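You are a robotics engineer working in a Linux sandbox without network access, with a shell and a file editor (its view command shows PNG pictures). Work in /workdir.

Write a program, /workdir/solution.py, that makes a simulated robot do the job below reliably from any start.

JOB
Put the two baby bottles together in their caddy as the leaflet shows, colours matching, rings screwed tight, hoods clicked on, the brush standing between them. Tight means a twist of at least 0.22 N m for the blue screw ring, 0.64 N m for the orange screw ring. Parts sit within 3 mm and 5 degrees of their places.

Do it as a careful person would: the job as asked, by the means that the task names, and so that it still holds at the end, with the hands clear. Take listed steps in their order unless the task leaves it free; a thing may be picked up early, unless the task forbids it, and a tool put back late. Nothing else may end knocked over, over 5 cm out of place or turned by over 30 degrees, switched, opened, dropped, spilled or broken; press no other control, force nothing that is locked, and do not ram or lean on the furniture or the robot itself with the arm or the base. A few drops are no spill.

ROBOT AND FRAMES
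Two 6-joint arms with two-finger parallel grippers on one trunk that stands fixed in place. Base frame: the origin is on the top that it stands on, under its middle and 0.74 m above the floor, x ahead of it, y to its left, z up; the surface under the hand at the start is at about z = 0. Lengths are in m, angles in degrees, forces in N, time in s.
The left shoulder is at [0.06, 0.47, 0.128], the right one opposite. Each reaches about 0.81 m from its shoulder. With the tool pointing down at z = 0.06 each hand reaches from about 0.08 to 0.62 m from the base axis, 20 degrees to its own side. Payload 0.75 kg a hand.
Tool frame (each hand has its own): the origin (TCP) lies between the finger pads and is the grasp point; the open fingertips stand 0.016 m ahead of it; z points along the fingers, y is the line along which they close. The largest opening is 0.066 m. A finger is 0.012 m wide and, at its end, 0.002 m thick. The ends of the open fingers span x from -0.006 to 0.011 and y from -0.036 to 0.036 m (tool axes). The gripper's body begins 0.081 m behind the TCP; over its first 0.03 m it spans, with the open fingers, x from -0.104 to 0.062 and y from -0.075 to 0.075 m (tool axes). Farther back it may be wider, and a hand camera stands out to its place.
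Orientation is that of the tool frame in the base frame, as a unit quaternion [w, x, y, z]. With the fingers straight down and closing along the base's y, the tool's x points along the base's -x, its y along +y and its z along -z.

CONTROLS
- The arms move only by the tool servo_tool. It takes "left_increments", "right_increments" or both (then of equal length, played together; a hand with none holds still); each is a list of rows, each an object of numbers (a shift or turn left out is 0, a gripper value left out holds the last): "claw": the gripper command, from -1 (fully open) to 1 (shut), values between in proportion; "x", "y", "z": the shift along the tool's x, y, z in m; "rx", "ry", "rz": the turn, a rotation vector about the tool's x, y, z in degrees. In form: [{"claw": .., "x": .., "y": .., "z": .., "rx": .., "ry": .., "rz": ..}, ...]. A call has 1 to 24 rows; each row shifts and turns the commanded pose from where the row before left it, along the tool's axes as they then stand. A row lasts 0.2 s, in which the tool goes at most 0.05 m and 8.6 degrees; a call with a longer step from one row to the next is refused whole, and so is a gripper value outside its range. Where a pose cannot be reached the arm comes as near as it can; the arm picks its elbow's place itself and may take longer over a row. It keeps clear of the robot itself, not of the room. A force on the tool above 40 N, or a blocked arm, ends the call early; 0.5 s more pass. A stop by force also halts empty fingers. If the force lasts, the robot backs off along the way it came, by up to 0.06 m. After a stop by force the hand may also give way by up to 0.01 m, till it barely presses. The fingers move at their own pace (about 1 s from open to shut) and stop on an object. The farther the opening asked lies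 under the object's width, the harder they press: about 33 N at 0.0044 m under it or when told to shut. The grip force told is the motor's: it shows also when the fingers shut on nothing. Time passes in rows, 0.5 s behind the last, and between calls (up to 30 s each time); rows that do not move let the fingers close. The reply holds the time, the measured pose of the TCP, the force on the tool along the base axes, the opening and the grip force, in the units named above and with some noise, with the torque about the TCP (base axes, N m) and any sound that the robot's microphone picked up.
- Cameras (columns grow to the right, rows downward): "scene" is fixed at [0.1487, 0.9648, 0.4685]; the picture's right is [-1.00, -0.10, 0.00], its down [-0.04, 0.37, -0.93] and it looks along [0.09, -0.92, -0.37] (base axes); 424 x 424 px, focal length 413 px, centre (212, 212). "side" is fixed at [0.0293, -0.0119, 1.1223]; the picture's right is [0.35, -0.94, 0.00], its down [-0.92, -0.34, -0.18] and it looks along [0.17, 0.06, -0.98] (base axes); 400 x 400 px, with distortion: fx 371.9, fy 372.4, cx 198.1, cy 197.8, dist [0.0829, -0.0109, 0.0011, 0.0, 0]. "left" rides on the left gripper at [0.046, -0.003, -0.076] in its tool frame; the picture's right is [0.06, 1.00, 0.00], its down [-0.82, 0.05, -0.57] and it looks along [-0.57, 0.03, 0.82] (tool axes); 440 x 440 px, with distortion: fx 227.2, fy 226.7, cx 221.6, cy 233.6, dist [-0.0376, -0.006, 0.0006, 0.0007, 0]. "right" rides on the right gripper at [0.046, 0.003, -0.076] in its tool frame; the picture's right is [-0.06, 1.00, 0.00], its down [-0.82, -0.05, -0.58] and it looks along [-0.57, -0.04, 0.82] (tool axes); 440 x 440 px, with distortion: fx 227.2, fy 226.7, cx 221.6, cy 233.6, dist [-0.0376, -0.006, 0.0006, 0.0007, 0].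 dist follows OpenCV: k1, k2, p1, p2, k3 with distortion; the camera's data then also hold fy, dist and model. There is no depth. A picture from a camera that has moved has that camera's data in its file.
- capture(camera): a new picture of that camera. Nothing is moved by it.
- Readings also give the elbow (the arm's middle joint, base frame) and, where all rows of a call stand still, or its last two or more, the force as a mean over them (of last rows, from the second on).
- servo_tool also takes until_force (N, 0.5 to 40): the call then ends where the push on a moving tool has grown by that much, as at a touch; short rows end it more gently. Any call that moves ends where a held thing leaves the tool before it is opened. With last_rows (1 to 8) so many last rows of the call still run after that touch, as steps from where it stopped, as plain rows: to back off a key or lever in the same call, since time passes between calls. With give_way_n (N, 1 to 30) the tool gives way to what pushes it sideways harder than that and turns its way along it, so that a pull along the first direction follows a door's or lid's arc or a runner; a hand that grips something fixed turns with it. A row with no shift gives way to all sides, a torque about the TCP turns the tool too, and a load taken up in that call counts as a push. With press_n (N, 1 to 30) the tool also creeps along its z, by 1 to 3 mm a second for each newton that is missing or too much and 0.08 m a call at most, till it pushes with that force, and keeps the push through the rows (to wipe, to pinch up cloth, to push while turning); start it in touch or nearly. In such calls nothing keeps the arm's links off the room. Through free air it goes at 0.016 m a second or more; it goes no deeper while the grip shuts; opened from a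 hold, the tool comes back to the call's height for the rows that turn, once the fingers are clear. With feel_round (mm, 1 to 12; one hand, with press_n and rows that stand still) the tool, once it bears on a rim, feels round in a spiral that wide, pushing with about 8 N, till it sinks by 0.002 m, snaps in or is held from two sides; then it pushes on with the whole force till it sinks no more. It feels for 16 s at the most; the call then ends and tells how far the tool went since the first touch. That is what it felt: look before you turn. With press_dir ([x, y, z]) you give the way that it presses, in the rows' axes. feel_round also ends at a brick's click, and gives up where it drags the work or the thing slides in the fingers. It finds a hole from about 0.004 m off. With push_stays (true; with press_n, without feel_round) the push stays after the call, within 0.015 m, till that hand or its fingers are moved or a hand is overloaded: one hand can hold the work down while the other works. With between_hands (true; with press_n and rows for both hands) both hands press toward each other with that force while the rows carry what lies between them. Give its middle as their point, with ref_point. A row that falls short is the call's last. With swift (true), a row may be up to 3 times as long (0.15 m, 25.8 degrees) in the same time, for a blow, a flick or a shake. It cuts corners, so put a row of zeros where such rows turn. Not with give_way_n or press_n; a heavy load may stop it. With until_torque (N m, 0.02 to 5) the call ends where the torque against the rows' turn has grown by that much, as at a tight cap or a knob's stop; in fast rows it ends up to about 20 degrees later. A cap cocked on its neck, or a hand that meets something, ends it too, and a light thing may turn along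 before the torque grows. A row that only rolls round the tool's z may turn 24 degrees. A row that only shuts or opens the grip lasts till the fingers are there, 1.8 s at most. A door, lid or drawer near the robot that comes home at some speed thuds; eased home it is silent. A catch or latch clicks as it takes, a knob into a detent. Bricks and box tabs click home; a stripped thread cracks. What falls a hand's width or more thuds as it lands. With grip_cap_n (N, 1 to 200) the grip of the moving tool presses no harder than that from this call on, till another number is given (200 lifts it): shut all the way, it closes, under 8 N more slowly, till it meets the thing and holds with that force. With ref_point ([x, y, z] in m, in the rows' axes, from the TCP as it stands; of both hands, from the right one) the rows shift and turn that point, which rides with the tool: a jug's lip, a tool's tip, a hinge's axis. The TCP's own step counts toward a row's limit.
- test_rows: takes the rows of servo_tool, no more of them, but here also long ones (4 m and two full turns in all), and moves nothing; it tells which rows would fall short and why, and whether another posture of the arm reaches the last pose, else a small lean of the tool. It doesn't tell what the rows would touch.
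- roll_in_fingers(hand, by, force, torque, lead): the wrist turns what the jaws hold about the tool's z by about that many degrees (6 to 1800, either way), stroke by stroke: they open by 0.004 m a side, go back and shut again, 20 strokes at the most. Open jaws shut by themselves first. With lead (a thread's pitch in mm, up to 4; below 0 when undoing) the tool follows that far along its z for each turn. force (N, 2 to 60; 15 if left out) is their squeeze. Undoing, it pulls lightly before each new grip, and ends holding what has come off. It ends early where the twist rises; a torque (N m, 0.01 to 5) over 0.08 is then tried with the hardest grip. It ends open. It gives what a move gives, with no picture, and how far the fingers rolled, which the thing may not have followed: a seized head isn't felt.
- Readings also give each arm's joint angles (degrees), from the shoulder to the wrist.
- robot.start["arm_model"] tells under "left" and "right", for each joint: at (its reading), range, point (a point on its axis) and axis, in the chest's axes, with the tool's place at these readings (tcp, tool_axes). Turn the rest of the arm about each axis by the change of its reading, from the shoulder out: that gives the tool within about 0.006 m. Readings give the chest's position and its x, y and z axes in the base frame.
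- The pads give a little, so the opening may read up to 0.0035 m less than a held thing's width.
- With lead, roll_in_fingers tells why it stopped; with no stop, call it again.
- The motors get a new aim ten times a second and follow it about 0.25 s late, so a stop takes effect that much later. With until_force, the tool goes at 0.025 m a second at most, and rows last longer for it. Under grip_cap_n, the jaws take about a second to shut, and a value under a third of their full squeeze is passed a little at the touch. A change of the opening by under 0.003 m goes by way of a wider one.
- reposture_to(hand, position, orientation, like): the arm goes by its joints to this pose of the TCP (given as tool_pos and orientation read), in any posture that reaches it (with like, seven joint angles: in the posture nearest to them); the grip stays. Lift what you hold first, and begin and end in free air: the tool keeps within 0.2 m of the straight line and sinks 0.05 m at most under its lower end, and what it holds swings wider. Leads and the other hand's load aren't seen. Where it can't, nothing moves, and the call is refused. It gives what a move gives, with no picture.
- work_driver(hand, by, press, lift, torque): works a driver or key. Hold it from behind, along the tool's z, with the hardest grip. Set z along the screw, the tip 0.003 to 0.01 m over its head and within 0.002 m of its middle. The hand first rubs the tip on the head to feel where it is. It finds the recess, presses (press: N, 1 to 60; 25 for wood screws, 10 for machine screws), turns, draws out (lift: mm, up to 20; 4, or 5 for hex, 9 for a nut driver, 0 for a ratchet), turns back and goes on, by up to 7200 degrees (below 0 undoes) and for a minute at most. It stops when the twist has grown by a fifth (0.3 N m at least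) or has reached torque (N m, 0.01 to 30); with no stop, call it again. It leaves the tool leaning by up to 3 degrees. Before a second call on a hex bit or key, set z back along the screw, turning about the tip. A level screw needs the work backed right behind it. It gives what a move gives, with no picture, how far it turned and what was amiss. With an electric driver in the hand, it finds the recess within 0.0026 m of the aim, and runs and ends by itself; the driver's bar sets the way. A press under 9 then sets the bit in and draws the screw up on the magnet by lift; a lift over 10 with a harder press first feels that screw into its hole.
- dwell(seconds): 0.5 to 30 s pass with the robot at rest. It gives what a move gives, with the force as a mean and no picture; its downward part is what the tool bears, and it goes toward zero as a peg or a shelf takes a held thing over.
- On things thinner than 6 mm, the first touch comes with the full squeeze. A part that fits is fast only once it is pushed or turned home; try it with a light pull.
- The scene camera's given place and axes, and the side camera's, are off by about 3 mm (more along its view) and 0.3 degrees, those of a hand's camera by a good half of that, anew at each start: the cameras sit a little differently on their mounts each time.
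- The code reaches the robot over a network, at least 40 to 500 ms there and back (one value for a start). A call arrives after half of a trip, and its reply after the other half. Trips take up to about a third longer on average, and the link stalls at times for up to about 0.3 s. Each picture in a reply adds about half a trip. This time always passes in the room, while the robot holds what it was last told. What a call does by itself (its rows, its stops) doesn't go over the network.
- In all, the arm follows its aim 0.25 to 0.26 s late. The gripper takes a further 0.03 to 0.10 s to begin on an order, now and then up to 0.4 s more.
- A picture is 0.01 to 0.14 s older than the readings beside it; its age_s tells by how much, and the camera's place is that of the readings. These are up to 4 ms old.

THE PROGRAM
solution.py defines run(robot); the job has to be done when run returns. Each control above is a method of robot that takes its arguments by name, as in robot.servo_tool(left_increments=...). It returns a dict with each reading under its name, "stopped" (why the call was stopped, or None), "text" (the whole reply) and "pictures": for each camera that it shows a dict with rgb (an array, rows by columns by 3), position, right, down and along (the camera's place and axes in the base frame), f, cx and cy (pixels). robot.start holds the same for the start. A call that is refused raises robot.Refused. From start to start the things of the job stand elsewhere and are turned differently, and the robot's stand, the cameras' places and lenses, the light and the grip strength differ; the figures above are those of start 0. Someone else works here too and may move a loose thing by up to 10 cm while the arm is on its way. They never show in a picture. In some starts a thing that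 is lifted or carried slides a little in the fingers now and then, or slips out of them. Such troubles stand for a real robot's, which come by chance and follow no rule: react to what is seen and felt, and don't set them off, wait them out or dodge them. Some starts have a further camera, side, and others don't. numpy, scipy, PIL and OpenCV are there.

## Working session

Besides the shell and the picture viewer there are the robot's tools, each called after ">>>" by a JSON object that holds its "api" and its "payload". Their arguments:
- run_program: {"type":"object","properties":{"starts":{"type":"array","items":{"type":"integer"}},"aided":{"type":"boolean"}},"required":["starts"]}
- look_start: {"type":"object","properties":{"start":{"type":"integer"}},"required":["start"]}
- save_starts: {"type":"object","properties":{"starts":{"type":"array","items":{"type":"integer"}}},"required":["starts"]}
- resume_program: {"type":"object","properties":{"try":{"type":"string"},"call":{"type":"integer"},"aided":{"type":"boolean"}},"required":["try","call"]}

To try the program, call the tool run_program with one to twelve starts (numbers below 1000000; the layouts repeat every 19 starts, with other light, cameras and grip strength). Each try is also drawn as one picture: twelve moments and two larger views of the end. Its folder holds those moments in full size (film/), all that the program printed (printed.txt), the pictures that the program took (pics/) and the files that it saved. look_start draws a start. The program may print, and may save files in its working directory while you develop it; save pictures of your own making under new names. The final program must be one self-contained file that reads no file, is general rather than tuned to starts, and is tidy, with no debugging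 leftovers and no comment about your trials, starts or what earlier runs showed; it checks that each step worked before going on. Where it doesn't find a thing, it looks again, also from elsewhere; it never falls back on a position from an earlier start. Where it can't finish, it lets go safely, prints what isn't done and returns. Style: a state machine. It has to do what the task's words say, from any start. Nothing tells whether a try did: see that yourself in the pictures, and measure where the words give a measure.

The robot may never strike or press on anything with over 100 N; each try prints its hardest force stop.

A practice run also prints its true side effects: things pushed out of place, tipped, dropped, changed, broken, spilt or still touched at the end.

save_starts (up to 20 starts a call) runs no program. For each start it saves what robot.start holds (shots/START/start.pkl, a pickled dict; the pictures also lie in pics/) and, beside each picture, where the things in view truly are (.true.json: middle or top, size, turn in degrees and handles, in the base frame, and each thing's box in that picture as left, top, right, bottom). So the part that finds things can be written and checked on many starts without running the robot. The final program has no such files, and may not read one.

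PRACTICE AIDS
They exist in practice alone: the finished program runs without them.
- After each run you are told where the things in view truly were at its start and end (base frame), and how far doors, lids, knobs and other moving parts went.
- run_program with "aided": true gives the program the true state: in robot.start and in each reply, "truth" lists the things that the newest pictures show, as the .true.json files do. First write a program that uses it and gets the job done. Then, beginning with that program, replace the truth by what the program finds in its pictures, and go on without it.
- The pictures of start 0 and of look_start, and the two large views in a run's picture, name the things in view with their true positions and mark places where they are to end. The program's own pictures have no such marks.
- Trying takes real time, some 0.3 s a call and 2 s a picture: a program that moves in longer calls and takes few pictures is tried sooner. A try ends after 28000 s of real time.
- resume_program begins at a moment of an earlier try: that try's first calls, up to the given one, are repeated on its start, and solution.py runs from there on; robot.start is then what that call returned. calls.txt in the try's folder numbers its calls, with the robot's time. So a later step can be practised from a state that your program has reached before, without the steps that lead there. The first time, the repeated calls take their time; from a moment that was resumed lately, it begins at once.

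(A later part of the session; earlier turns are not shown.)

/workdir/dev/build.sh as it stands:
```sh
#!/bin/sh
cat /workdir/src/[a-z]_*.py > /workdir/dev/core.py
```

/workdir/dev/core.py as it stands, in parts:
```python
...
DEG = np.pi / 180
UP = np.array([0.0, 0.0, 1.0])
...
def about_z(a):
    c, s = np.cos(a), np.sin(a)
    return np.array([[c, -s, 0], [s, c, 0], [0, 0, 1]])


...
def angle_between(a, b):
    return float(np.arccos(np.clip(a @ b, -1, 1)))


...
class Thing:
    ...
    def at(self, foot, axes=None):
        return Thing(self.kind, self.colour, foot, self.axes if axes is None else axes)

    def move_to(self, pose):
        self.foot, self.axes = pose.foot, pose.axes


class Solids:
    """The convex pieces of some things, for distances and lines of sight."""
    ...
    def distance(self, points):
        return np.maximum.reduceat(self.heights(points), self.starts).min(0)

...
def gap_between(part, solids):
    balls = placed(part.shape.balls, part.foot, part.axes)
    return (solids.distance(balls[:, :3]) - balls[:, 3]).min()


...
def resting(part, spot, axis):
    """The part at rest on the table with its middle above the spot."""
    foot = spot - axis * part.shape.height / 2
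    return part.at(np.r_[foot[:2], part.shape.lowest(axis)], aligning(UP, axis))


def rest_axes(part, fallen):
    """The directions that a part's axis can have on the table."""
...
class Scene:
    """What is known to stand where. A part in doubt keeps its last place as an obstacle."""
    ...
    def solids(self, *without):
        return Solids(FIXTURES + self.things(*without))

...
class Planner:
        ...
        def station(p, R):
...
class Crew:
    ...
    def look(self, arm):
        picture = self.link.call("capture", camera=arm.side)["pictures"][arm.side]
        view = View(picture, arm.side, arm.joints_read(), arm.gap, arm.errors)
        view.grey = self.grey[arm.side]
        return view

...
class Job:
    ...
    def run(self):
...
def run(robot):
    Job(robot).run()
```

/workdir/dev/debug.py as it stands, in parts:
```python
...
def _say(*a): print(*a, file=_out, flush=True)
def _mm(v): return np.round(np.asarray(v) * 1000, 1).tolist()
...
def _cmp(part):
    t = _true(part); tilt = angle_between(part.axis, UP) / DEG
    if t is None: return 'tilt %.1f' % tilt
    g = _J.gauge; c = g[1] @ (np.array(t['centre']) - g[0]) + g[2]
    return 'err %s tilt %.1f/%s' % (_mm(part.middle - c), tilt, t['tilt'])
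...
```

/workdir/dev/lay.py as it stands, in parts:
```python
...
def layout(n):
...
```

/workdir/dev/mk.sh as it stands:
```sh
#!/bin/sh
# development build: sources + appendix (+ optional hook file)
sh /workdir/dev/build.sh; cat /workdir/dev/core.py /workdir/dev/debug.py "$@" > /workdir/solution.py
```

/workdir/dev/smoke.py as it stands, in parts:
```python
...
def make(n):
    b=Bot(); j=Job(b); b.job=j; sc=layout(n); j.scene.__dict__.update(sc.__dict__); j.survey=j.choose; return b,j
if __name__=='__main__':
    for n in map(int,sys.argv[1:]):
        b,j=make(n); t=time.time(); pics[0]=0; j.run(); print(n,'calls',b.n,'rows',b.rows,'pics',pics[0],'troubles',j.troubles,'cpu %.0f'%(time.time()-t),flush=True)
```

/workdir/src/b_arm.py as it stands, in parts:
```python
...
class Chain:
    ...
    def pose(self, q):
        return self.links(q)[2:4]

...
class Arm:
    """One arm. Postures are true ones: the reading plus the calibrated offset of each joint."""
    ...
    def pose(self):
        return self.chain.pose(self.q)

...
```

View /workdir/runs/037_start108/film.png

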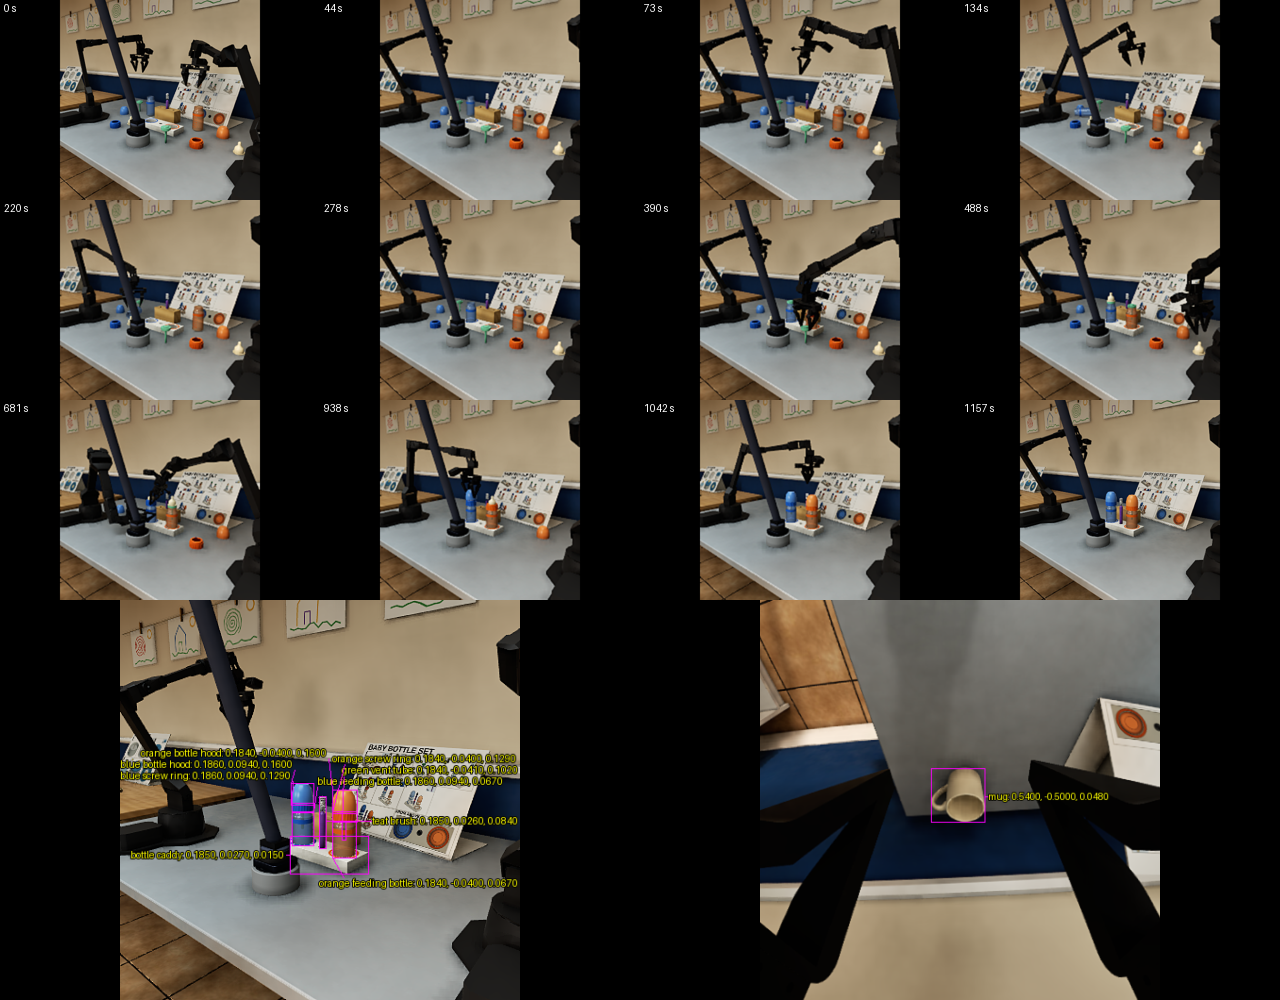

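```bash
cd /workdir; cat dev/lay.py; ls runs/037_start102; ls runs/037_start102/pics | head -4; head -c 600 runs/037_start102/calls.txt
```

```text
from data import *
import json
def layout(n):
    T={}
    for f in glob.glob(f'/workdir/shots/{n}/pics/*.true.json'):
        d=json.load(open(f)); d=d if isinstance(d,list) else d.get('things',d)
        for t in d: T[(t['name'],tuple(t['centre']))]=t
    TT=true_things(list(T.values())); g=lambda k:[t for t in TT if t.kind==k][0]
    sc=Scene(); sc.caddy=g('caddy'); sc.stand=g('stand'); sc.leaflet=g('leaflet'); sc.leaflet.foot[2]=0; sc.doubted=[]
    for p in sc.parts:
        c=[t for t in TT if t.kind==p.kind and t.colour==p.colour]
        if not c: print('no',p); continue
        t=c[0]; TT.remove(t)
        if 30<t.tilt<150: t=resting(t,t.centre,rest_axes(t,True)[3])
        p.move_to(t)
    return sc
def fake_arms():
    k=Link(Fake(pickle.load(open('/workdir/shots/0/start.pkl','rb'))))
    for s,a in k.arms.items(): a.joints_read=(lambda s=s:mirrored(s,PARK))
    return k.arms
SEAT={'bottle':.008,'tube':.064,'teat':.135,'ring':.12,'hood':.136,'brush':.008}
def seat(sc,p,w): return p.at(sc.caddy.foot+sc.caddy.axes@[WELL_OFFSET.get(w,0),0,SEAT[p.kind]],np.eye(3))
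calls.txt
film
film.png
pics
printed.txt
solution.py
000_left.json
000_left.png
000_right.json
000_right.png
1 0.9 s servo_tool
2 1.8 s reposture_to
3 5.9 s servo_tool
4 6.9 s reposture_to
5 10.2 s servo_tool
6 10.4 s capture
7 13.8 s servo_tool
8 14.1 s capture
9 17.1 s servo_tool
10 17.3 s capture
11 20.6 s servo_tool
12 20.8 s capture
13 24.3 s servo_tool
14 24.5 s capture
15 27.6 s servo_tool
16 27.8 s capture
17 33.0 s servo_tool
18 33.2 s capture
19 36.1 s servo_tool
20 36.3 s capture
21 37.4 s servo_tool
22 40.1 s servo_tool
23 43.3 s servo_tool
24 43.5 s capture
25 46.9 s servo_tool
26 47.2 s capture
27 50.3 s servo_tool
28 50.5 s capture
29 53.8 s servo_tool
30 54.0 s capture
31 57.5 s servo
```

```bash
cd /workdir/dev; export OMP_NUM_THREADS=1 OPENBLAS_NUM_THREADS=1; cat > t70.py <<'EOF'
"""Smoke test on made-up layouts: offsets from the caddy are drawn from the known layouts, with jitter."""
from smoke import *
import smoke, io, contextlib
KNOWN=[layout(n) for n in range(19)]
def made_up(seed):
    rng=np.random.default_rng(seed); pick=lambda:KNOWN[rng.integers(19)]
    while True:
        sc=Scene(); sc.doubted=[]
        sc.caddy=KNOWN[0].caddy.at(np.array([rng.uniform(.16,.315),rng.uniform(-.12,.06),0]),about_z((-90+rng.uniform(-12,12))*DEG))
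        def moved(t,src,j=.015,spin=0): return t.at(t.foot+(sc.caddy.foot-src.caddy.foot)*[1,1,0]+np.r_[rng.normal(0,j,2),0],about_z(spin)@t.axes)
        s=pick(); sc.stand=moved(s.stand,s,.008,rng.normal(0,.08)); brush=s.parts[-1]
        sc.parts[-1].move_to(brush.at(np.r_[sc.stand.foot[:2],brush.foot[2]]))
        s=pick(); sc.leaflet=moved(s.leaflet,s,.008); sc.leaflet.foot[0]=np.clip(sc.leaflet.foot[0],min(k.leaflet.foot[0] for k in KNOWN)-.01,max(k.leaflet.foot[0] for k in KNOWN)+.01)
        if gap_between(sc.parts[-1],Solids([sc.leaflet]))<.08 or Solids([sc.caddy]).distance(np.array([sc.stand.foot+sc.stand.axes[:,0]*a+.015*UP for a in(-.05,0,.05)])).min()<.05: continue
        for i,p in enumerate(sc.parts[:-1]):
            for _ in range(200):
                s=pick(); t=moved(s.parts[i],s)
                if p.kind=='tube':
                    u=rng.random(); t=resting(t,t.middle,UP if u<.75 else -UP if u<.82 else rest_axes(t,True)[rng.integers(1,19)])
                if gap_between(t,sc.solids(p))>(.012 if p.kind=='tube' else .02) and 0<t.foot[0]<.49: p.move_to(t); break
            else: break
        else: return sc
if __name__=='__main__':
  for seed in range(int(sys.argv[1]),int(sys.argv[2])):
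    smoke.layout=made_up; b,j=make(seed); t=time.time(); out=io.StringIO()
    try:
        with contextlib.redirect_stdout(out): j.run()
    except Exception as e: out.write('CRASH '+repr(e))
    print(seed,np.round(j.scene.caddy.foot[:2],3),'calls',b.n,'cpu %.0f'%(time.time()-t),out.getvalue().replace('\n',' | ')[:400],flush=True)
EOF
nohup python3 t70.py 0 60 > /tmp/m1.txt 2>&1 &
nohup python3 t70.py 60 120 > /tmp/m2.txt 2>&1 &
sleep 120; cat /tmp/m1.txt /tmp/m2.txt | cut -c1-250
```

```text
0 [ 0.26 -0.07] calls 461 cpu 28 The job is done. | 
1 [0.24 0.05] calls 439 cpu 25 The job is done. | 
2 [ 0.2  -0.07] calls 468 cpu 26 The job is done. | 
3 [ 0.17 -0.08] calls 454 cpu 29 The job is done. | 
60 [ 0.21 -0.12] calls 457 cpu 41 The job is done. | 
61 [0.22 0.02] calls 450 cpu 31 The job is done. | 
62 [ 0.29 -0.06] calls 460 cpu 32 The job is done. | 
```

>>> {"api": "run_program", "payload": {"starts": [112,113,114,115,116,117,118,120,121,126,139,145]}}

```text
start 112: the program ran to its end; ended at 1026 s after 499 calls; force stops 0; side effects: none; picture: runs/038_start112/film.png
truly, at the start (base frame, m): bottle caddy middle [0.248, -0.013, 0.015], turned -95.0 degrees; blue feeding bottle middle [0.353, 0.142, 0.059], turned -90.0 degrees; green vent tube middle [0.452, 0.215, 0.038], turned 138.0 degrees; bottle teat middle [0.08, 0.146, 0.022], turned -143.0 degrees; orange feeding bottle middle [0.36, -0.196, 0.059], turned -97.0 degrees; green vent tube middle [0.468, 0.019, 0.038], turned 134.0 degrees; bottle teat middle [0.468, -0.071, 0.022], turned -106.0 degrees; teat brush middle [0.373, -0.021, 0.082], turned -91.0 degrees; blue screw ring middle [0.203, 0.279, 0.014], turned -128.0 degrees; blue bottle hood middle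 [0.339, 0.288, 0.025], turned 88.0 degrees; orange screw ring middle [0.145, -0.168, 0.014], turned -66.0 degrees; orange bottle hood middle [0.394, -0.297, 0.025], turned 88.0 degrees; drip stand middle [0.373, -0.021, 0.035], turned -91.0 degrees; leaflet middle [0.618, -0.006, 0.133], turned -89.0 degrees
truly, at the end (base frame, m): bottle caddy middle [0.248, -0.014, 0.015], turned -95.0 degrees; blue feeding bottle middle [0.254, 0.053, 0.067], turned 169.0 degrees; green vent tube middle [0.253, 0.053, 0.102], turned 26.0 degrees; bottle teat middle [0.253, 0.053, 0.157], turned 176.0 degrees; orange feeding bottle middle [0.242, -0.083, 0.067], turned -154.0 degrees; green vent tube middle [0.242, -0.082, 0.102], turned 47.0 degrees; bottle teat middle [0.242, -0.083, 0.157], turned 164.0 degrees; teat brush middle [0.248, -0.014, 0.084], turned -43.0 degrees; blue screw ring middle [0.254, 0.053, 0.129], turned 3.0 degrees; blue bottle hood middle [0.254, 0.053, 0.16], turned 68.0 degrees; orange screw ring middle [0.242, -0.083, 0.129], turned 40.0 degrees; orange bottle hood middle [0.242, -0.083, 0.16], turned 120.0 degrees; mug middle [0.64, -0.55, 0.048], turned -82.0 degrees
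The job is done.

start 113: the program ran to its end; ended at 872 s after 466 calls; force stops 0; side effects: none; picture: runs/038_start113/film.png
truly, at the start (base frame, m): bottle caddy middle [0.17, -0.064, 0.015], turned -99.0 degrees; blue feeding bottle middle [0.315, 0.13, 0.059], turned -144.0 degrees; green vent tube middle [0.067, -0.147, 0.038], turned 117.0 degrees; bottle teat middle [0.199, 0.126, 0.022], turned -16.0 degrees; orange feeding bottle middle [0.319, -0.233, 0.059], turned 41.0 degrees; green vent tube middle [0.072, 0.131, 0.038], turned -8.0 degrees; bottle teat middle [0.008, -0.316, 0.022], turned -78.0 degrees; teat brush middle [0.292, -0.097, 0.082], turned -100.0 degrees; blue screw ring middle [0.135, 0.221, 0.014], turned 108.0 degrees; blue bottle hood middle [0.27, 0.255, 0.025], turned 78.0 degrees; orange screw ring middle [0.139, -0.242, 0.014], turned 112.0 degrees; orange bottle hood middle [0.29, -0.369, 0.025], turned 77.0 degrees; drip stand middle [0.292, -0.097, 0.035], turned -100.0 degrees; leaflet middle [0.529, -0.08, 0.133], turned -89.0 degrees
truly, at the end (base frame, m): bottle caddy middle [0.17, -0.064, 0.015], turned -99.0 degrees; blue feeding bottle middle [0.182, 0.003, 0.067], turned 111.0 degrees; green vent tube middle [0.16, -0.13, 0.102], turned 18.0 degrees; bottle teat middle [0.182, 0.003, 0.157], turned -85.0 degrees; orange feeding bottle middle [0.159, -0.13, 0.067], turned -18.0 degrees; green vent tube middle [0.182, 0.003, 0.102], turned -79.0 degrees; bottle teat middle [0.16, -0.131, 0.157], turned -39.0 degrees; teat brush middle [0.171, -0.063, 0.084], turned -114.0 degrees; blue screw ring middle [0.182, 0.003, 0.129], turned -147.0 degrees; blue bottle hood middle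 [0.182, 0.003, 0.16], turned 103.0 degrees; orange screw ring middle [0.159, -0.13, 0.129], turned -143.0 degrees; orange bottle hood middle [0.159, -0.13, 0.16], turned 113.0 degrees; mug middle [0.54, -0.6, 0.048], turned -82.0 degrees
The job is done.

start 114: the program ran to its end; ended at 966 s after 502 calls; force stops 0; side effects: none; picture: runs/038_start114/film.png
truly, at the start (base frame, m): bottle caddy middle [0.302, 0.014, 0.015], turned -94.0 degrees; blue feeding bottle middle [0.402, 0.244, 0.059], turned -108.0 degrees; green vent tube middle [0.456, 0.125, 0.038], turned 84.0 degrees; bottle teat middle [0.234, 0.235, 0.022], turned -96.0 degrees; orange feeding bottle middle [0.428, -0.167, 0.059], turned 155.0 degrees; green vent tube middle [0.476, -0.089, 0.038], turned -93.0 degrees; bottle teat middle [0.092, -0.043, 0.022], turned -161.0 degrees; teat brush middle [0.423, 0.041, 0.082], turned -76.0 degrees; blue screw ring middle [0.127, 0.245, 0.014], turned 82.0 degrees; blue bottle hood middle [0.341, 0.386, 0.025], turned -40.0 degrees; orange screw ring middle [0.179, -0.265, 0.014], turned -74.0 degrees; orange bottle hood middle [0.465, -0.278, 0.025], turned 5.0 degrees; mug middle [0.64, -0.5, 0.048], turned -82.0 degrees; drip stand middle [0.423, 0.041, 0.035], turned -76.0 degrees; leaflet middle [0.632, 0.112, 0.133], turned -92.0 degrees
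truly, at the end (base frame, m): bottle caddy middle [0.3, 0.014, 0.015], turned -95.0 degrees; blue feeding bottle middle [0.306, 0.081, 0.067], turned 147.0 degrees; green vent tube middle [0.306, 0.081, 0.102], turned -25.0 degrees; bottle teat middle [0.307, 0.081, 0.157], turned 179.0 degrees; orange feeding bottle middle [0.294, -0.054, 0.067], turned 84.0 degrees; green vent tube middle [0.295, -0.053, 0.102], turned -70.0 degrees; bottle teat middle [0.295, -0.054, 0.157], turned 101.0 degrees; teat brush middle [0.301, 0.014, 0.084], turned -106.0 degrees; blue screw ring middle [0.306, 0.081, 0.129], turned -111.0 degrees; blue bottle hood middle [0.306, 0.081, 0.16], turned -71.0 degrees; orange screw ring middle [0.294, -0.054, 0.129], turned 12.0 degrees; orange bottle hood middle [0.294, -0.054, 0.16], turned 38.0 degrees; mug middle [0.64, -0.5, 0.048], turned -82.0 degrees
grasp: the fingers did not close on the green tube
check_seat: the green tube does not sit in its place
The job is done.

start 115: the program ran to its end; ended at 897 s after 469 calls; force stops 0; side effects: none; picture: runs/038_start115/film.png
truly, at the start (base frame, m): bottle caddy middle [0.259, -0.049, 0.015], turned -89.0 degrees; blue feeding bottle middle [0.377, 0.106, 0.059], turned 6.0 degrees; green vent tube middle [0.395, 0.0, 0.049], turned 68.0 degrees; bottle teat middle [0.028, 0.202, 0.022], turned -101.0 degrees; orange feeding bottle middle [0.402, -0.256, 0.059], turned -104.0 degrees; green vent tube middle [0.471, 0.056, 0.038], turned -174.0 degrees; bottle teat middle [0.156, -0.161, 0.022], turned -45.0 degrees; teat brush middle [0.39, -0.087, 0.082], turned -110.0 degrees; blue screw ring middle [0.248, 0.157, 0.014], turned 22.0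 degrees; blue bottle hood middle [0.35, 0.219, 0.025], turned 95.0 degrees; orange screw ring middle [0.254, -0.34, 0.014], turned 129.0 degrees; orange bottle hood middle [0.408, -0.34, 0.025], turned 72.0 degrees; drip stand middle [0.39, -0.087, 0.035], turned -110.0 degrees; leaflet middle [0.623, -0.01, 0.133], turned -93.0 degrees
truly, at the end (base frame, m): bottle caddy middle [0.259, -0.049, 0.015], turned -89.0 degrees; blue feeding bottle middle [0.257, 0.019, 0.067], turned -88.0 degrees; green vent tube middle [0.262, -0.117, 0.102], turned -89.0 degrees; bottle teat middle [0.257, 0.02, 0.157], turned 115.0 degrees; orange feeding bottle middle [0.261, -0.117, 0.067], turned -167.0 degrees; green vent tube middle [0.257, 0.02, 0.102], turned 15.0 degrees; bottle teat middle [0.262, -0.117, 0.157], turned -141.0 degrees; teat brush middle [0.26, -0.049, 0.084], turned -170.0 degrees; blue screw ring middle [0.257, 0.019, 0.129], turned 140.0 degrees; blue bottle hood middle [0.257, 0.019, 0.16], turned 121.0 degrees; orange screw ring middle [0.261, -0.117, 0.129], turned -112.0 degrees; orange bottle hood middle [0.261, -0.117, 0.16], turned 106.0 degrees
The job is done.

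start 116: the program ran to its end; ended at 986 s after 508 calls; force stops 0; side effects: none; picture: runs/038_start116/film.png
truly, at the start (base frame, m): bottle caddy middle [0.279, -0.109, 0.015], turned -90.0 degrees; blue feeding bottle middle [0.376, 0.016, 0.059], turned -101.0 degrees; green vent tube middle [0.462, -0.018, 0.038], turned 160.0 degrees; bottle teat middle [0.242, 0.217, 0.022], turned -170.0 degrees; orange feeding bottle middle [0.404, -0.318, 0.059], turned -119.0 degrees; green vent tube middle [0.461, 0.082, 0.038], turned 166.0 degrees; bottle teat middle [0.166, -0.098, 0.022], turned 20.0 degrees; teat brush middle [0.381, -0.114, 0.082], turned -94.0 degrees; blue screw ring middle [0.158, 0.038, 0.014], turned 20.0 degrees; blue bottle hood middle [0.402, 0.161, 0.025], turned 97.0 degrees; orange screw ring middle [0.266, -0.305, 0.014], turned 116.0 degrees; orange bottle hood middle [0.366, -0.431, 0.025], turned 95.0 degrees; drip stand middle [0.381, -0.114, 0.035], turned -94.0 degrees; leaflet middle [0.619, -0.12, 0.133], turned -94.0 degrees
truly, at the end (base frame, m): bottle caddy middle [0.278, -0.111, 0.015], turned -90.0 degrees; blue feeding bottle middle [0.278, -0.043, 0.067], turned 123.0 degrees; green vent tube middle [0.278, -0.179, 0.102], turned -24.0 degrees; bottle teat middle [0.278, -0.043, 0.157], turned 112.0 degrees; orange feeding bottle middle [0.278, -0.179, 0.067], turned 177.0 degrees; green vent tube middle [0.278, -0.043, 0.102], turned 12.0 degrees; bottle teat middle [0.278, -0.179, 0.157], turned -86.0 degrees; teat brush middle [0.279, -0.11, 0.084], turned -124.0 degrees; blue screw ring middle [0.278, -0.043, 0.129], turned 70.0 degrees; blue bottle hood middle [0.278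, -0.043, 0.16], turned 98.0 degrees; orange screw ring middle [0.278, -0.179, 0.129], turned -140.0 degrees; orange bottle hood middle [0.278, -0.179, 0.16], turned 127.0 degrees
The job is done.

start 117: the program ran to its end; ended at 849 s after 442 calls; force stops 0; side effects: none; picture: runs/038_start117/film.png
truly, at the start (base frame, m): bottle caddy middle [0.286, -0.03, 0.015], turned -93.0 degrees; blue feeding bottle middle [0.439, 0.164, 0.059], turned -121.0 degrees; green vent tube middle [0.18, -0.098, 0.038], turned -32.0 degrees; bottle teat middle [0.165, 0.27, 0.022], turned -8.0 degrees; orange feeding bottle middle [0.263, -0.201, 0.059], turned -102.0 degrees; green vent tube middle [0.459, 0.262, 0.038], turned -149.0 degrees; bottle teat middle [0.059, -0.156, 0.022], turned -17.0 degrees; teat brush middle [0.435, -0.053, 0.082], turned -95.0 degrees; blue screw ring middle [0.268, 0.217, 0.014], turned -39.0 degrees; blue bottle hood middle [0.373, 0.303, 0.025], turned 73.0 degrees; orange screw ring middle [0.192, -0.297, 0.014], turned -83.0 degrees; orange bottle hood middle [0.412, -0.293, 0.025], turned -61.0 degrees; drip stand middle [0.435, -0.053, 0.035], turned -95.0 degrees; leaflet middle [0.607, -0.031, 0.133], turned -90.0 degrees
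truly, at the end (base frame, m): bottle caddy middle [0.286, -0.03, 0.015], turned -93.0 degrees; blue feeding bottle middle [0.29, 0.038, 0.067], turned 138.0 degrees; green vent tube middle [0.283, -0.098, 0.102], turned -136.0 degrees; bottle teat middle [0.289, 0.037, 0.157], turned -49.0 degrees; orange feeding bottle middle [0.283, -0.098, 0.067], turned 167.0 degrees; green vent tube middle [0.29, 0.037, 0.102], turned 90.0 degrees; bottle teat middle [0.284, -0.098, 0.157], turned -136.0 degrees; teat brush middle [0.286, -0.031, 0.084], turned -52.0 degrees; blue screw ring middle [0.29, 0.038, 0.129], turned 73.0 degrees; blue bottle hood middle [0.29, 0.038, 0.16], turned 131.0 degrees; orange screw ring middle [0.283, -0.098, 0.129], turned 15.0 degrees; orange bottle hood middle [0.283, -0.098, 0.16], turned -42.0 degrees
The job is done.

start 118: the program ran to its end; ended at 886 s after 533 calls; force stops 0; side effects: none; picture: runs/038_start118/film.png
truly, at the start (base frame, m): bottle caddy middle [0.286, 0.024, 0.015], turned -93.0 degrees; blue feeding bottle middle [0.299, 0.198, 0.059], turned -102.0 degrees; green vent tube middle [0.463, -0.106, 0.038], turned -1.0 degrees; bottle teat middle [0.037, 0.219, 0.022], turned -26.0 degrees; orange feeding bottle middle [0.386, -0.074, 0.059], turned -89.0 degrees; green vent tube middle [0.197, 0.199, 0.038], turned 178.0 degrees; bottle teat middle [0.355, -0.256, 0.022], turned -4.0 degrees; teat brush middle [0.44, 0.107, 0.082], turned -93.0 degrees; blue screw ring middle [0.268, 0.338, 0.014], turned -58.0 degrees; blue bottle hood middle [0.414, 0.251, 0.025], turned 97.0 degrees; orange screw ring middle [0.2, -0.188, 0.014], turned 125.0 degrees; orange bottle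 hood middle [0.308, -0.134, 0.025], turned 87.0 degrees; drip stand middle [0.44, 0.107, 0.035], turned -93.0 degrees; leaflet middle [0.614, 0.054, 0.133], turned -86.0 degrees
truly, at the end (base frame, m): bottle caddy middle [0.285, 0.025, 0.015], turned -93.0 degrees; blue feeding bottle middle [0.29, 0.094, 0.067], turned 76.0 degrees; green vent tube middle [0.283, -0.042, 0.102], turned -17.0 degrees; bottle teat middle [0.29, 0.094, 0.157], turned -146.0 degrees; orange feeding bottle middle [0.282, -0.042, 0.067], turned -165.0 degrees; green vent tube middle [0.29, 0.093, 0.102], turned 13.0 degrees; bottle teat middle [0.283, -0.042, 0.157], turned -80.0 degrees; teat brush middle [0.286, 0.025, 0.084], turned -139.0 degrees; blue screw ring middle [0.29, 0.094, 0.128], turned -56.0 degrees; blue bottle hood middle [0.29, 0.094, 0.16], turned 56.0 degrees; orange screw ring middle [0.282, -0.042, 0.129], turned -167.0 degrees; orange bottle hood middle [0.282, -0.042, 0.16], turned 73.0 degrees; mug middle [0.64, -0.5, 0.048], turned -82.0 degrees
The job is done.

start 120: the program ran to its end; ended at 903 s after 465 calls; force stops 0; side effects: none; picture: runs/038_start120/film.png
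truly, at the start (base frame, m): bottle caddy middle [0.181, -0.005, 0.015], turned -94.0 degrees; blue feeding bottle middle [0.357, 0.148, 0.059], turned -53.0 degrees; green vent tube middle [0.291, -0.082, 0.05], turned 176.0 degrees; bottle teat middle [0.089, 0.027, 0.022], turned -89.0 degrees; orange feeding bottle middle [0.239, -0.182, 0.059], turned 47.0 degrees; green vent tube middle [0.401, 0.007, 0.038], turned 124.0 degrees; bottle teat middle [0.343, -0.208, 0.022], turned 172.0 degrees; teat brush middle [0.293, 0.001, 0.082], turned -76.0 degrees; blue screw ring middle [0.112, 0.293, 0.014], turned 99.0 degrees; blue bottle hood middle [0.376, 0.243, 0.025], turned 30.0 degrees; orange screw ring middle [0.172, -0.311, 0.014], turned 77.0 degrees; orange bottle hood middle [0.31, -0.303, 0.025], turned 113.0 degrees; drip stand middle [0.293, 0.001, 0.035], turned -76.0 degrees; leaflet middle [0.523, -0.026, 0.133], turned -92.0 degrees
truly, at the end (base frame, m): bottle caddy middle [0.181, -0.005, 0.015], turned -94.0 degrees; blue feeding bottle middle [0.186, 0.063, 0.067], turned -150.0 degrees; green vent tube middle [0.177, -0.072, 0.102], turned 102.0 degrees; bottle teat middle [0.187, 0.063, 0.157], turned -140.0 degrees; orange feeding bottle middle [0.176, -0.072, 0.067], turned -30.0 degrees; green vent tube middle [0.187, 0.063, 0.102], turned -37.0 degrees; bottle teat middle [0.177, -0.072, 0.157], turned 110.0 degrees; teat brush middle [0.181, -0.005, 0.084], turned -43.0 degrees; blue screw ring middle [0.186, 0.063, 0.129], turned -42.0 degrees; blue bottle hood middle [0.186, 0.063, 0.16], turned 7.0 degrees; orange screw ring middle [0.176, -0.072, 0.129], turned 175.0 degrees; orange bottle hood middle [0.176, -0.072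, 0.16], turned 146.0 degrees; mug middle [0.54, -0.55, 0.048], turned -82.0 degrees
The job is done.

start 121: the program ran to its end; ended at 854 s after 491 calls; force stops 0; side effects: none; picture: runs/038_start121/film.png
truly, at the start (base frame, m): bottle caddy middle [0.23, 0.031, 0.015], turned -90.0 degrees; blue feeding bottle middle [0.305, 0.217, 0.059], turned -100.0 degrees; green vent tube middle [0.301, 0.114, 0.014], turned 46.0 degrees; bottle teat middle [0.381, 0.307, 0.022], turned -85.0 degrees; orange feeding bottle middle [0.32, -0.088, 0.059], turned -97.0 degrees; green vent tube middle [0.109, 0.222, 0.038], turned -92.0 degrees; bottle teat middle [0.355, -0.197, 0.022], turned 9.0 degrees; teat brush middle [0.364, 0.048, 0.082], turned -104.0 degrees; blue screw ring middle [0.152, 0.322, 0.014], turned 100.0 degrees; blue bottle hood middle [0.274, 0.365, 0.025], turned 101.0 degrees; orange screw ring middle [0.121, -0.14, 0.014], turned -57.0 degrees; orange bottle hood middle [0.276, -0.247, 0.025], turned 104.0 degrees; drip stand middle [0.364, 0.048, 0.035], turned -104.0 degrees; leaflet middle [0.564, 0.101, 0.133], turned -88.0 degrees
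truly, at the end (base frame, m): bottle caddy middle [0.229, 0.029, 0.015], turned -90.0 degrees; blue feeding bottle middle [0.229, 0.097, 0.067], turned 168.0 degrees; green vent tube middle [0.229, -0.038, 0.102], turned -172.0 degrees; bottle teat middle [0.229, 0.097, 0.157], turned 165.0 degrees; orange feeding bottle middle [0.229, -0.038, 0.067], turned 179.0 degrees; green vent tube middle [0.229, 0.097, 0.102], turned -161.0 degrees; bottle teat middle [0.229, -0.038, 0.157], turned -61.0 degrees; teat brush middle [0.229, 0.03, 0.084], turned -136.0 degrees; blue screw ring middle [0.229, 0.097, 0.129], turned -45.0 degrees; blue bottle hood middle [0.229, 0.097, 0.16], turned 83.0 degrees; orange screw ring middle [0.229, -0.038, 0.129], turned 27.0 degrees; orange bottle hood middle [0.229, -0.038, 0.16], turned 106.0 degrees; mug middle [0.59, -0.5, 0.048], turned -82.0 degrees
grasp: the fingers did not close on the green tube
The job is done.

start 126: the program ran to its end; ended at 891 s after 448 calls; force stops 0; side effects: none; picture: runs/038_start126/film.png
truly, at the start (base frame, m): bottle caddy middle [0.29, 0.03, 0.015], turned -101.0 degrees; blue feeding bottle middle [0.427, 0.146, 0.059], turned -104.0 degrees; green vent tube middle [0.309, -0.204, 0.038], turned -13.0 degrees; bottle teat middle [0.113, 0.144, 0.022], turned -93.0 degrees; orange feeding bottle middle [0.408, -0.18, 0.059], turned -128.0 degrees; green vent tube middle [0.441, 0.052, 0.014], turned -166.0 degrees; bottle teat middle [0.322, -0.286, 0.022], turned -174.0 degrees; teat brush middle [0.427, -0.017, 0.082], turned -74.0 degrees; blue screw ring middle [0.257, 0.221, 0.014], turned 14.0 degrees; blue bottle hood middle [0.283, 0.321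, 0.025], turned -37.0 degrees; orange screw ring middle [0.157, -0.214, 0.014], turned 98.0 degrees; orange bottle hood middle [0.247, -0.299, 0.025], turned 102.0 degrees; drip stand middle [0.427, -0.017, 0.035], turned -74.0 degrees; leaflet middle [0.611, 0.002, 0.133], turned -89.0 degrees
truly, at the end (base frame, m): bottle caddy middle [0.288, 0.032, 0.015], turned -100.0 degrees; blue feeding bottle middle [0.299, 0.1, 0.067], turned 163.0 degrees; green vent tube middle [0.275, -0.034, 0.102], turned -84.0 degrees; bottle teat middle [0.3, 0.1, 0.157], turned -138.0 degrees; orange feeding bottle middle [0.275, -0.034, 0.067], turned 161.0 degrees; green vent tube middle [0.3, 0.1, 0.102], turned -150.0 degrees; bottle teat middle [0.275, -0.034, 0.157], turned 85.0 degrees; teat brush middle [0.288, 0.032, 0.084], turned -42.0 degrees; blue screw ring middle [0.299, 0.1, 0.129], turned 147.0 degrees; blue bottle hood middle [0.299, 0.1, 0.16], turned -55.0 degrees; orange screw ring middle [0.275, -0.034, 0.129], turned -168.0 degrees; orange bottle hood middle [0.275, -0.034, 0.16], turned 58.0 degrees
The job is done.

start 139: the program ran to its end; ended at 894 s after 480 calls; force stops 0; side effects: none; picture: runs/038_start139/film.png
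truly, at the start (base frame, m): bottle caddy middle [0.181, -0.005, 0.015], turned -94.0 degrees; blue feeding bottle middle [0.357, 0.148, 0.059], turned -53.0 degrees; green vent tube middle [0.291, -0.082, 0.05], turned 176.0 degrees; bottle teat middle [0.089, 0.027, 0.022], turned -89.0 degrees; orange feeding bottle middle [0.239, -0.182, 0.059], turned 46.0 degrees; green vent tube middle [0.401, 0.007, 0.038], turned 124.0 degrees; bottle teat middle [0.343, -0.209, 0.022], turned 172.0 degrees; teat brush middle [0.293, 0.001, 0.082], turned -76.0 degrees; blue screw ring middle [0.112, 0.293, 0.014], turned 99.0 degrees; blue bottle hood middle [0.377, 0.242, 0.025], turned 30.0 degrees; orange screw ring middle [0.172, -0.311, 0.014], turned 77.0 degrees; orange bottle hood middle [0.31, -0.303, 0.025], turned 113.0 degrees; drip stand middle [0.293, 0.001, 0.035], turned -76.0 degrees; leaflet middle [0.523, -0.026, 0.133], turned -92.0 degrees
truly, at the end (base frame, m): bottle caddy middle [0.181, -0.005, 0.015], turned -94.0 degrees; blue feeding bottle middle [0.186, 0.062, 0.067], turned -166.0 degrees; green vent tube middle [0.175, -0.074, 0.102], turned 98.0 degrees; bottle teat middle [0.186, 0.063, 0.157], turned -141.0 degrees; orange feeding bottle middle [0.175, -0.073, 0.067], turned -31.0 degrees; green vent tube middle [0.186, 0.062, 0.102], turned -22.0 degrees; bottle teat middle [0.176, -0.074, 0.157], turned 108.0 degrees; teat brush middle [0.181, -0.005, 0.084], turned -44.0 degrees; blue screw ring middle [0.186, 0.062, 0.129], turned -49.0 degrees; blue bottle hood middle [0.186, 0.062, 0.16], turned -6.0 degrees; orange screw ring middle [0.175, -0.073, 0.129], turned -178.0 degrees; orange bottle hood middle [0.175, -0.073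, 0.16], turned 145.0 degrees; mug middle [0.54, -0.55, 0.048], turned -82.0 degrees
The job is done.

start 145: the program ran to its end; ended at 893 s after 442 calls; force stops 0; side effects: none; picture: runs/038_start145/film.png
truly, at the start (base frame, m): bottle caddy middle [0.29, 0.03, 0.015], turned -101.0 degrees; blue feeding bottle middle [0.427, 0.146, 0.059], turned -104.0 degrees; green vent tube middle [0.309, -0.204, 0.038], turned -13.0 degrees; bottle teat middle [0.113, 0.144, 0.022], turned -93.0 degrees; orange feeding bottle middle [0.408, -0.18, 0.059], turned -128.0 degrees; green vent tube middle [0.441, 0.052, 0.014], turned -166.0 degrees; bottle teat middle [0.322, -0.286, 0.022], turned -174.0 degrees; teat brush middle [0.427, -0.017, 0.082], turned -74.0 degrees; blue screw ring middle [0.257, 0.221, 0.014], turned 14.0 degrees; blue bottle hood middle [0.283, 0.321, 0.025], turned -37.0 degrees; orange screw ring middle [0.157, -0.214, 0.014], turned 98.0 degrees; orange bottle hood middle [0.247, -0.299, 0.025], turned 102.0 degrees; drip stand middle [0.427, -0.017, 0.035], turned -74.0 degrees; leaflet middle [0.611, 0.002, 0.133], turned -89.0 degrees
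truly, at the end (base frame, m): bottle caddy middle [0.29, 0.03, 0.015], turned -101.0 degrees; blue feeding bottle middle [0.302, 0.097, 0.067], turned 159.0 degrees; green vent tube middle [0.276, -0.036, 0.102], turned -84.0 degrees; bottle teat middle [0.301, 0.098, 0.157], turned -145.0 degrees; orange feeding bottle middle [0.276, -0.036, 0.067], turned 160.0 degrees; green vent tube middle [0.302, 0.098, 0.102], turned -152.0 degrees; bottle teat middle [0.277, -0.036, 0.157], turned 98.0 degrees; teat brush middle [0.289, 0.03, 0.084], turned -39.0 degrees; blue screw ring middle [0.302, 0.097, 0.129], turned 120.0 degrees; blue bottle hood middle [0.302, 0.097, 0.16], turned -53.0 degrees; orange screw ring middle [0.276, -0.036, 0.129], turned -171.0 degrees; orange bottle hood middle [0.276, -0.036, 0.16], turned 47.0 degrees
The job is done.
```

```bash
cd /workdir; cat /tmp/m1.txt /tmp/m2.txt | wc -l; cat /tmp/m1.txt /tmp/m2.txt | grep -v "cpu [0-9]* The job is done" | cut -c1-420; ls runs/038_start121/pics | grep png | sed -n '18,48p' | tr '\n' ' '; grep -A8 "approach.*tube', 'blue" runs/036_start64/out.txt | head -12 | cut -c1-150;  grep "plan green" runs/036_start64/out.txt
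```

```text
67
88 [ 0.17 -0.05] calls 659 cpu 87 put_down: the green tube does not go down to its place | put_down: the green tube does not go down to its place | put_down: the green tube does not go down to its place | The job is done. | 
043_right.png 046_right.png 048_right.png 054_left.png 057_left.png 062_left.png 065_left.png 075_left.png 078_left.png 083_right.png 088_right.png 093_right.png 095_right.png 105_right.png 107_right.png 112_left.png 115_left.png 120_left.png 122_left.png 133_left.png 135_left.png 141_left.png 147_left.png 156_left.png 158_left.png 160_left.png 162_left.png 165_left.png 167_left.png 169_left.png 171_left.png approach  [call 85 pic 28 t=155 real 270] ('tube', 'blue')
    confirm pic 29 sup 0.80 shift [0.2, -0.4, 0.5] err [0.1, -0.0, 0.9] tilt 0.2/0
grasp  [call 89 pic 29 t=164 real 280] ('tube', 'blue')
    confirm pic 30 sup 0.85 shift [0.2, -0.0, 0.0] err [0.2, -0.0, 0.9] tilt 0.2/0
    gap 0.0405 foot in tool [1.7, 0.0, 78.5]
carry  [call 95 pic 30 t=173 real 291] ('tube', 'blue')
put_down  [call 97 pic 30 t=177 real 298] ('tube', 'blue')
    held pic 31 sup 0.84 shift [0.4, -0.6, -0.0] swing -0.1 gap 0.0405 err [0.4, -0.0, 0.9] tilt 0.6/1
    caddy 102/104 [0.0, 0.6] -0.03
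  plan green tube left tilt 0 cost 0.5 seat [106.5, 223.0, 38.4]
  plan green tube left tilt -10 cost 2.7 seat [298.7, 115.7, 14.8]
```

```bash
cd /workdir; for r in 037_start102 038_start121; do ls runs/$r/pics | grep png | sed -n '33,42p' | tr '\n' ' '; echo; done; grep -A14 "plan green tube left tilt -10" runs/036_start64/out.txt | cut -c1-150; python3 - <<'EOF'
import cv2,numpy as np,glob
rows=[]
for r in ('037_start102','038_start121'):
    P=sorted(glob.glob(f'/workdir/runs/{r}/pics/*_left.png')+glob.glob(f'/workdir/runs/{r}/pics/*_right.png'))[2:]
    rows.append(np.hstack([cv2.putText(cv2.imread(p),p.split('/')[-1],(5,20),0,.6,(0,0,255),2) for p in P[34:37]]))
cv2.imwrite('/workdir/v/a.png',np.vstack(rows))
EOF
```

```text
111_left.png 115_left.png 119_left.png 122_left.png 132_left.png 134_left.png 140_left.png 144_left.png 152_left.png 155_left.png 
112_left.png 115_left.png 120_left.png 122_left.png 133_left.png 135_left.png 141_left.png 147_left.png 156_left.png 158_left.png 
  plan green tube left tilt -10 cost 2.7 seat [298.7, 115.7, 14.8]
approach  [call 110 pic 34 t=192 real 324] ('tube', 'orange')
    confirm pic 35 sup 0.89 shift [0.9, 1.2, 0.2] err [1.0, 1.3, 1.0] tilt 74.8/74
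grasp  [call 114 pic 35 t=203 real 337] ('tube', 'orange')
    confirm pic 36 sup 0.78 shift [-2.2, -2.1, -0.2] err [1.1, 0.4, 0.5] tilt 74.8/75
    gap 0.0407 foot in tool [-5.9, 0.0, 79.9]
carry  [call 121 pic 36 t=213 real 352] ('tube', 'orange')
put_down  [call 124 pic 36 t=225 real 373] ('tube', 'orange')
    held pic 37 sup 0.84 shift [-1.6, 0.9, 0.1] swing 1.3 gap 0.0407 err [-0.4, 0.5, 0.8] tilt 1.1/1
    caddy 68/69 [-0.7, 0.2] 0.21
    held pic 38 sup 0.84 shift [-0.0, 0.0, -0.4] swing -0.5 gap 0.0407 err [-0.1, -0.1, 1.0] tilt 0.9/0
    caddy 64/72 [0.1, -0.1] -0.03
    lowered [-0.0, -0.4, -5.2] lag 2.0 left 8.5 foot off [-0.1, -0.8, 8.5] F [ 0.9 -2.4  1.1]
    lowered [0.4, 0.2, -7.9] lag 4.6 left 0.7 foot off [0.8, -1.6, 0.7] F [ 0.6 -0.9  9.3]
check_seat  [call 137 pic 38 t=241 real 401] ('tube', 'orange')
```

View /workdir/v/a.png

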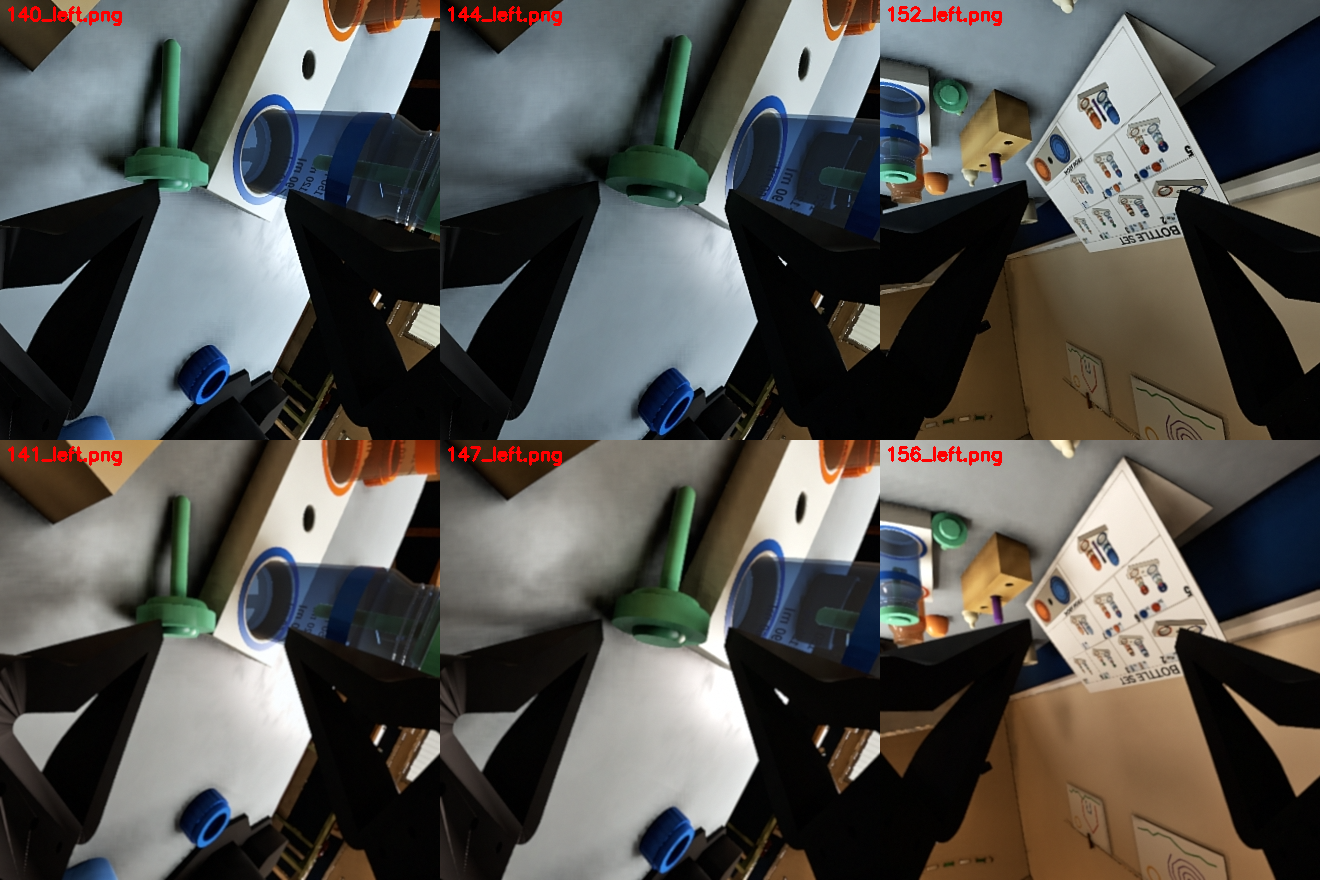

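```bash
cd /workdir/dev; cat > tubehook.py <<'EOF'

_CAP = 1500; _TROUBLES = 4
def _hook(job):
    choose = job.choose
    def choose2():
        return None if ('tube', 'orange') in job.scene.seated else choose()
    choose2.__name__ = 'choose'; job.choose = choose2
    sg = Arm.set_gap
    def sg2(s, gap):
        was = s.gap
        if gap == 0 and job.part.kind == 'tube':
            g = job.station.grip; _say('    closing: foot in tool', _mm(s.pose[1].T @ (job.part.foot - s.pose[0])), 'planned', _mm(g.held.foot), 'pitch %.0f' % (angle_between(s.pose[1][:, 2], -UP) / DEG), _mm(s.pose[0]))
            job.crew.look(s)
        sg(s, gap)
        if gap == 0 and job.part.kind == 'tube':
            job.crew.look(s); _say('    closed pic', job.crew.link.robot.pics, s.gap, _cmp(job.part))
    Arm.set_gap = sg2
EOF
sh mk.sh tubehook.py; sed -n '108,116p' ../src/c_shapes.py | cut -c1-200
```

```text
    "bottle": Lathe([(24.6, 0), (27.1, 4), (27.1, 93), (21.6, 102), (21.6, 118)], [(0, 3), (3, 4)], lying=(1, 2)),
    "tube": Lathe([(3.8, 0), (3.8, 56), (17, 56), (17, 62), (21, 62), (21, 71), (11.5, 71), (11.5, 75)],
                  [(0, 1), (2, 3), (4, 5), (6, 7)], lying=(0, 4)),
    "teat": Lathe([(21, 0), (21, 3), (16.8, 3), (16.8, 15), (14.8, 21.5), (6.5, 28), (5.5, 32), (6.3, 38), (4, 44)],
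                  [(0, 1), (2, 5), (5, 8)], lying=(1, 7)),
    "ring": Lathe([(27.7, 0), (27.7, 19.5), (25.3, 19.5), (25.3, 28)], [(0, 1), (2, 3)], lying=(0, 1)),
    "hood": Lathe([(28, 0), (28, 18), (23.7, 37), (14.2, 50)], [(0, 3)], lying=(1, 2)),
    "brush": Lathe([(7.6, 0), (7.6, 109), (2, 115), (9, 116), (9, 152)], [(0, 2), (3, 4)], lying=(0, 3), coloured=115),
    "print": Lathe([(30, 0), (30, 0.5)], [(0, 1)]),
```

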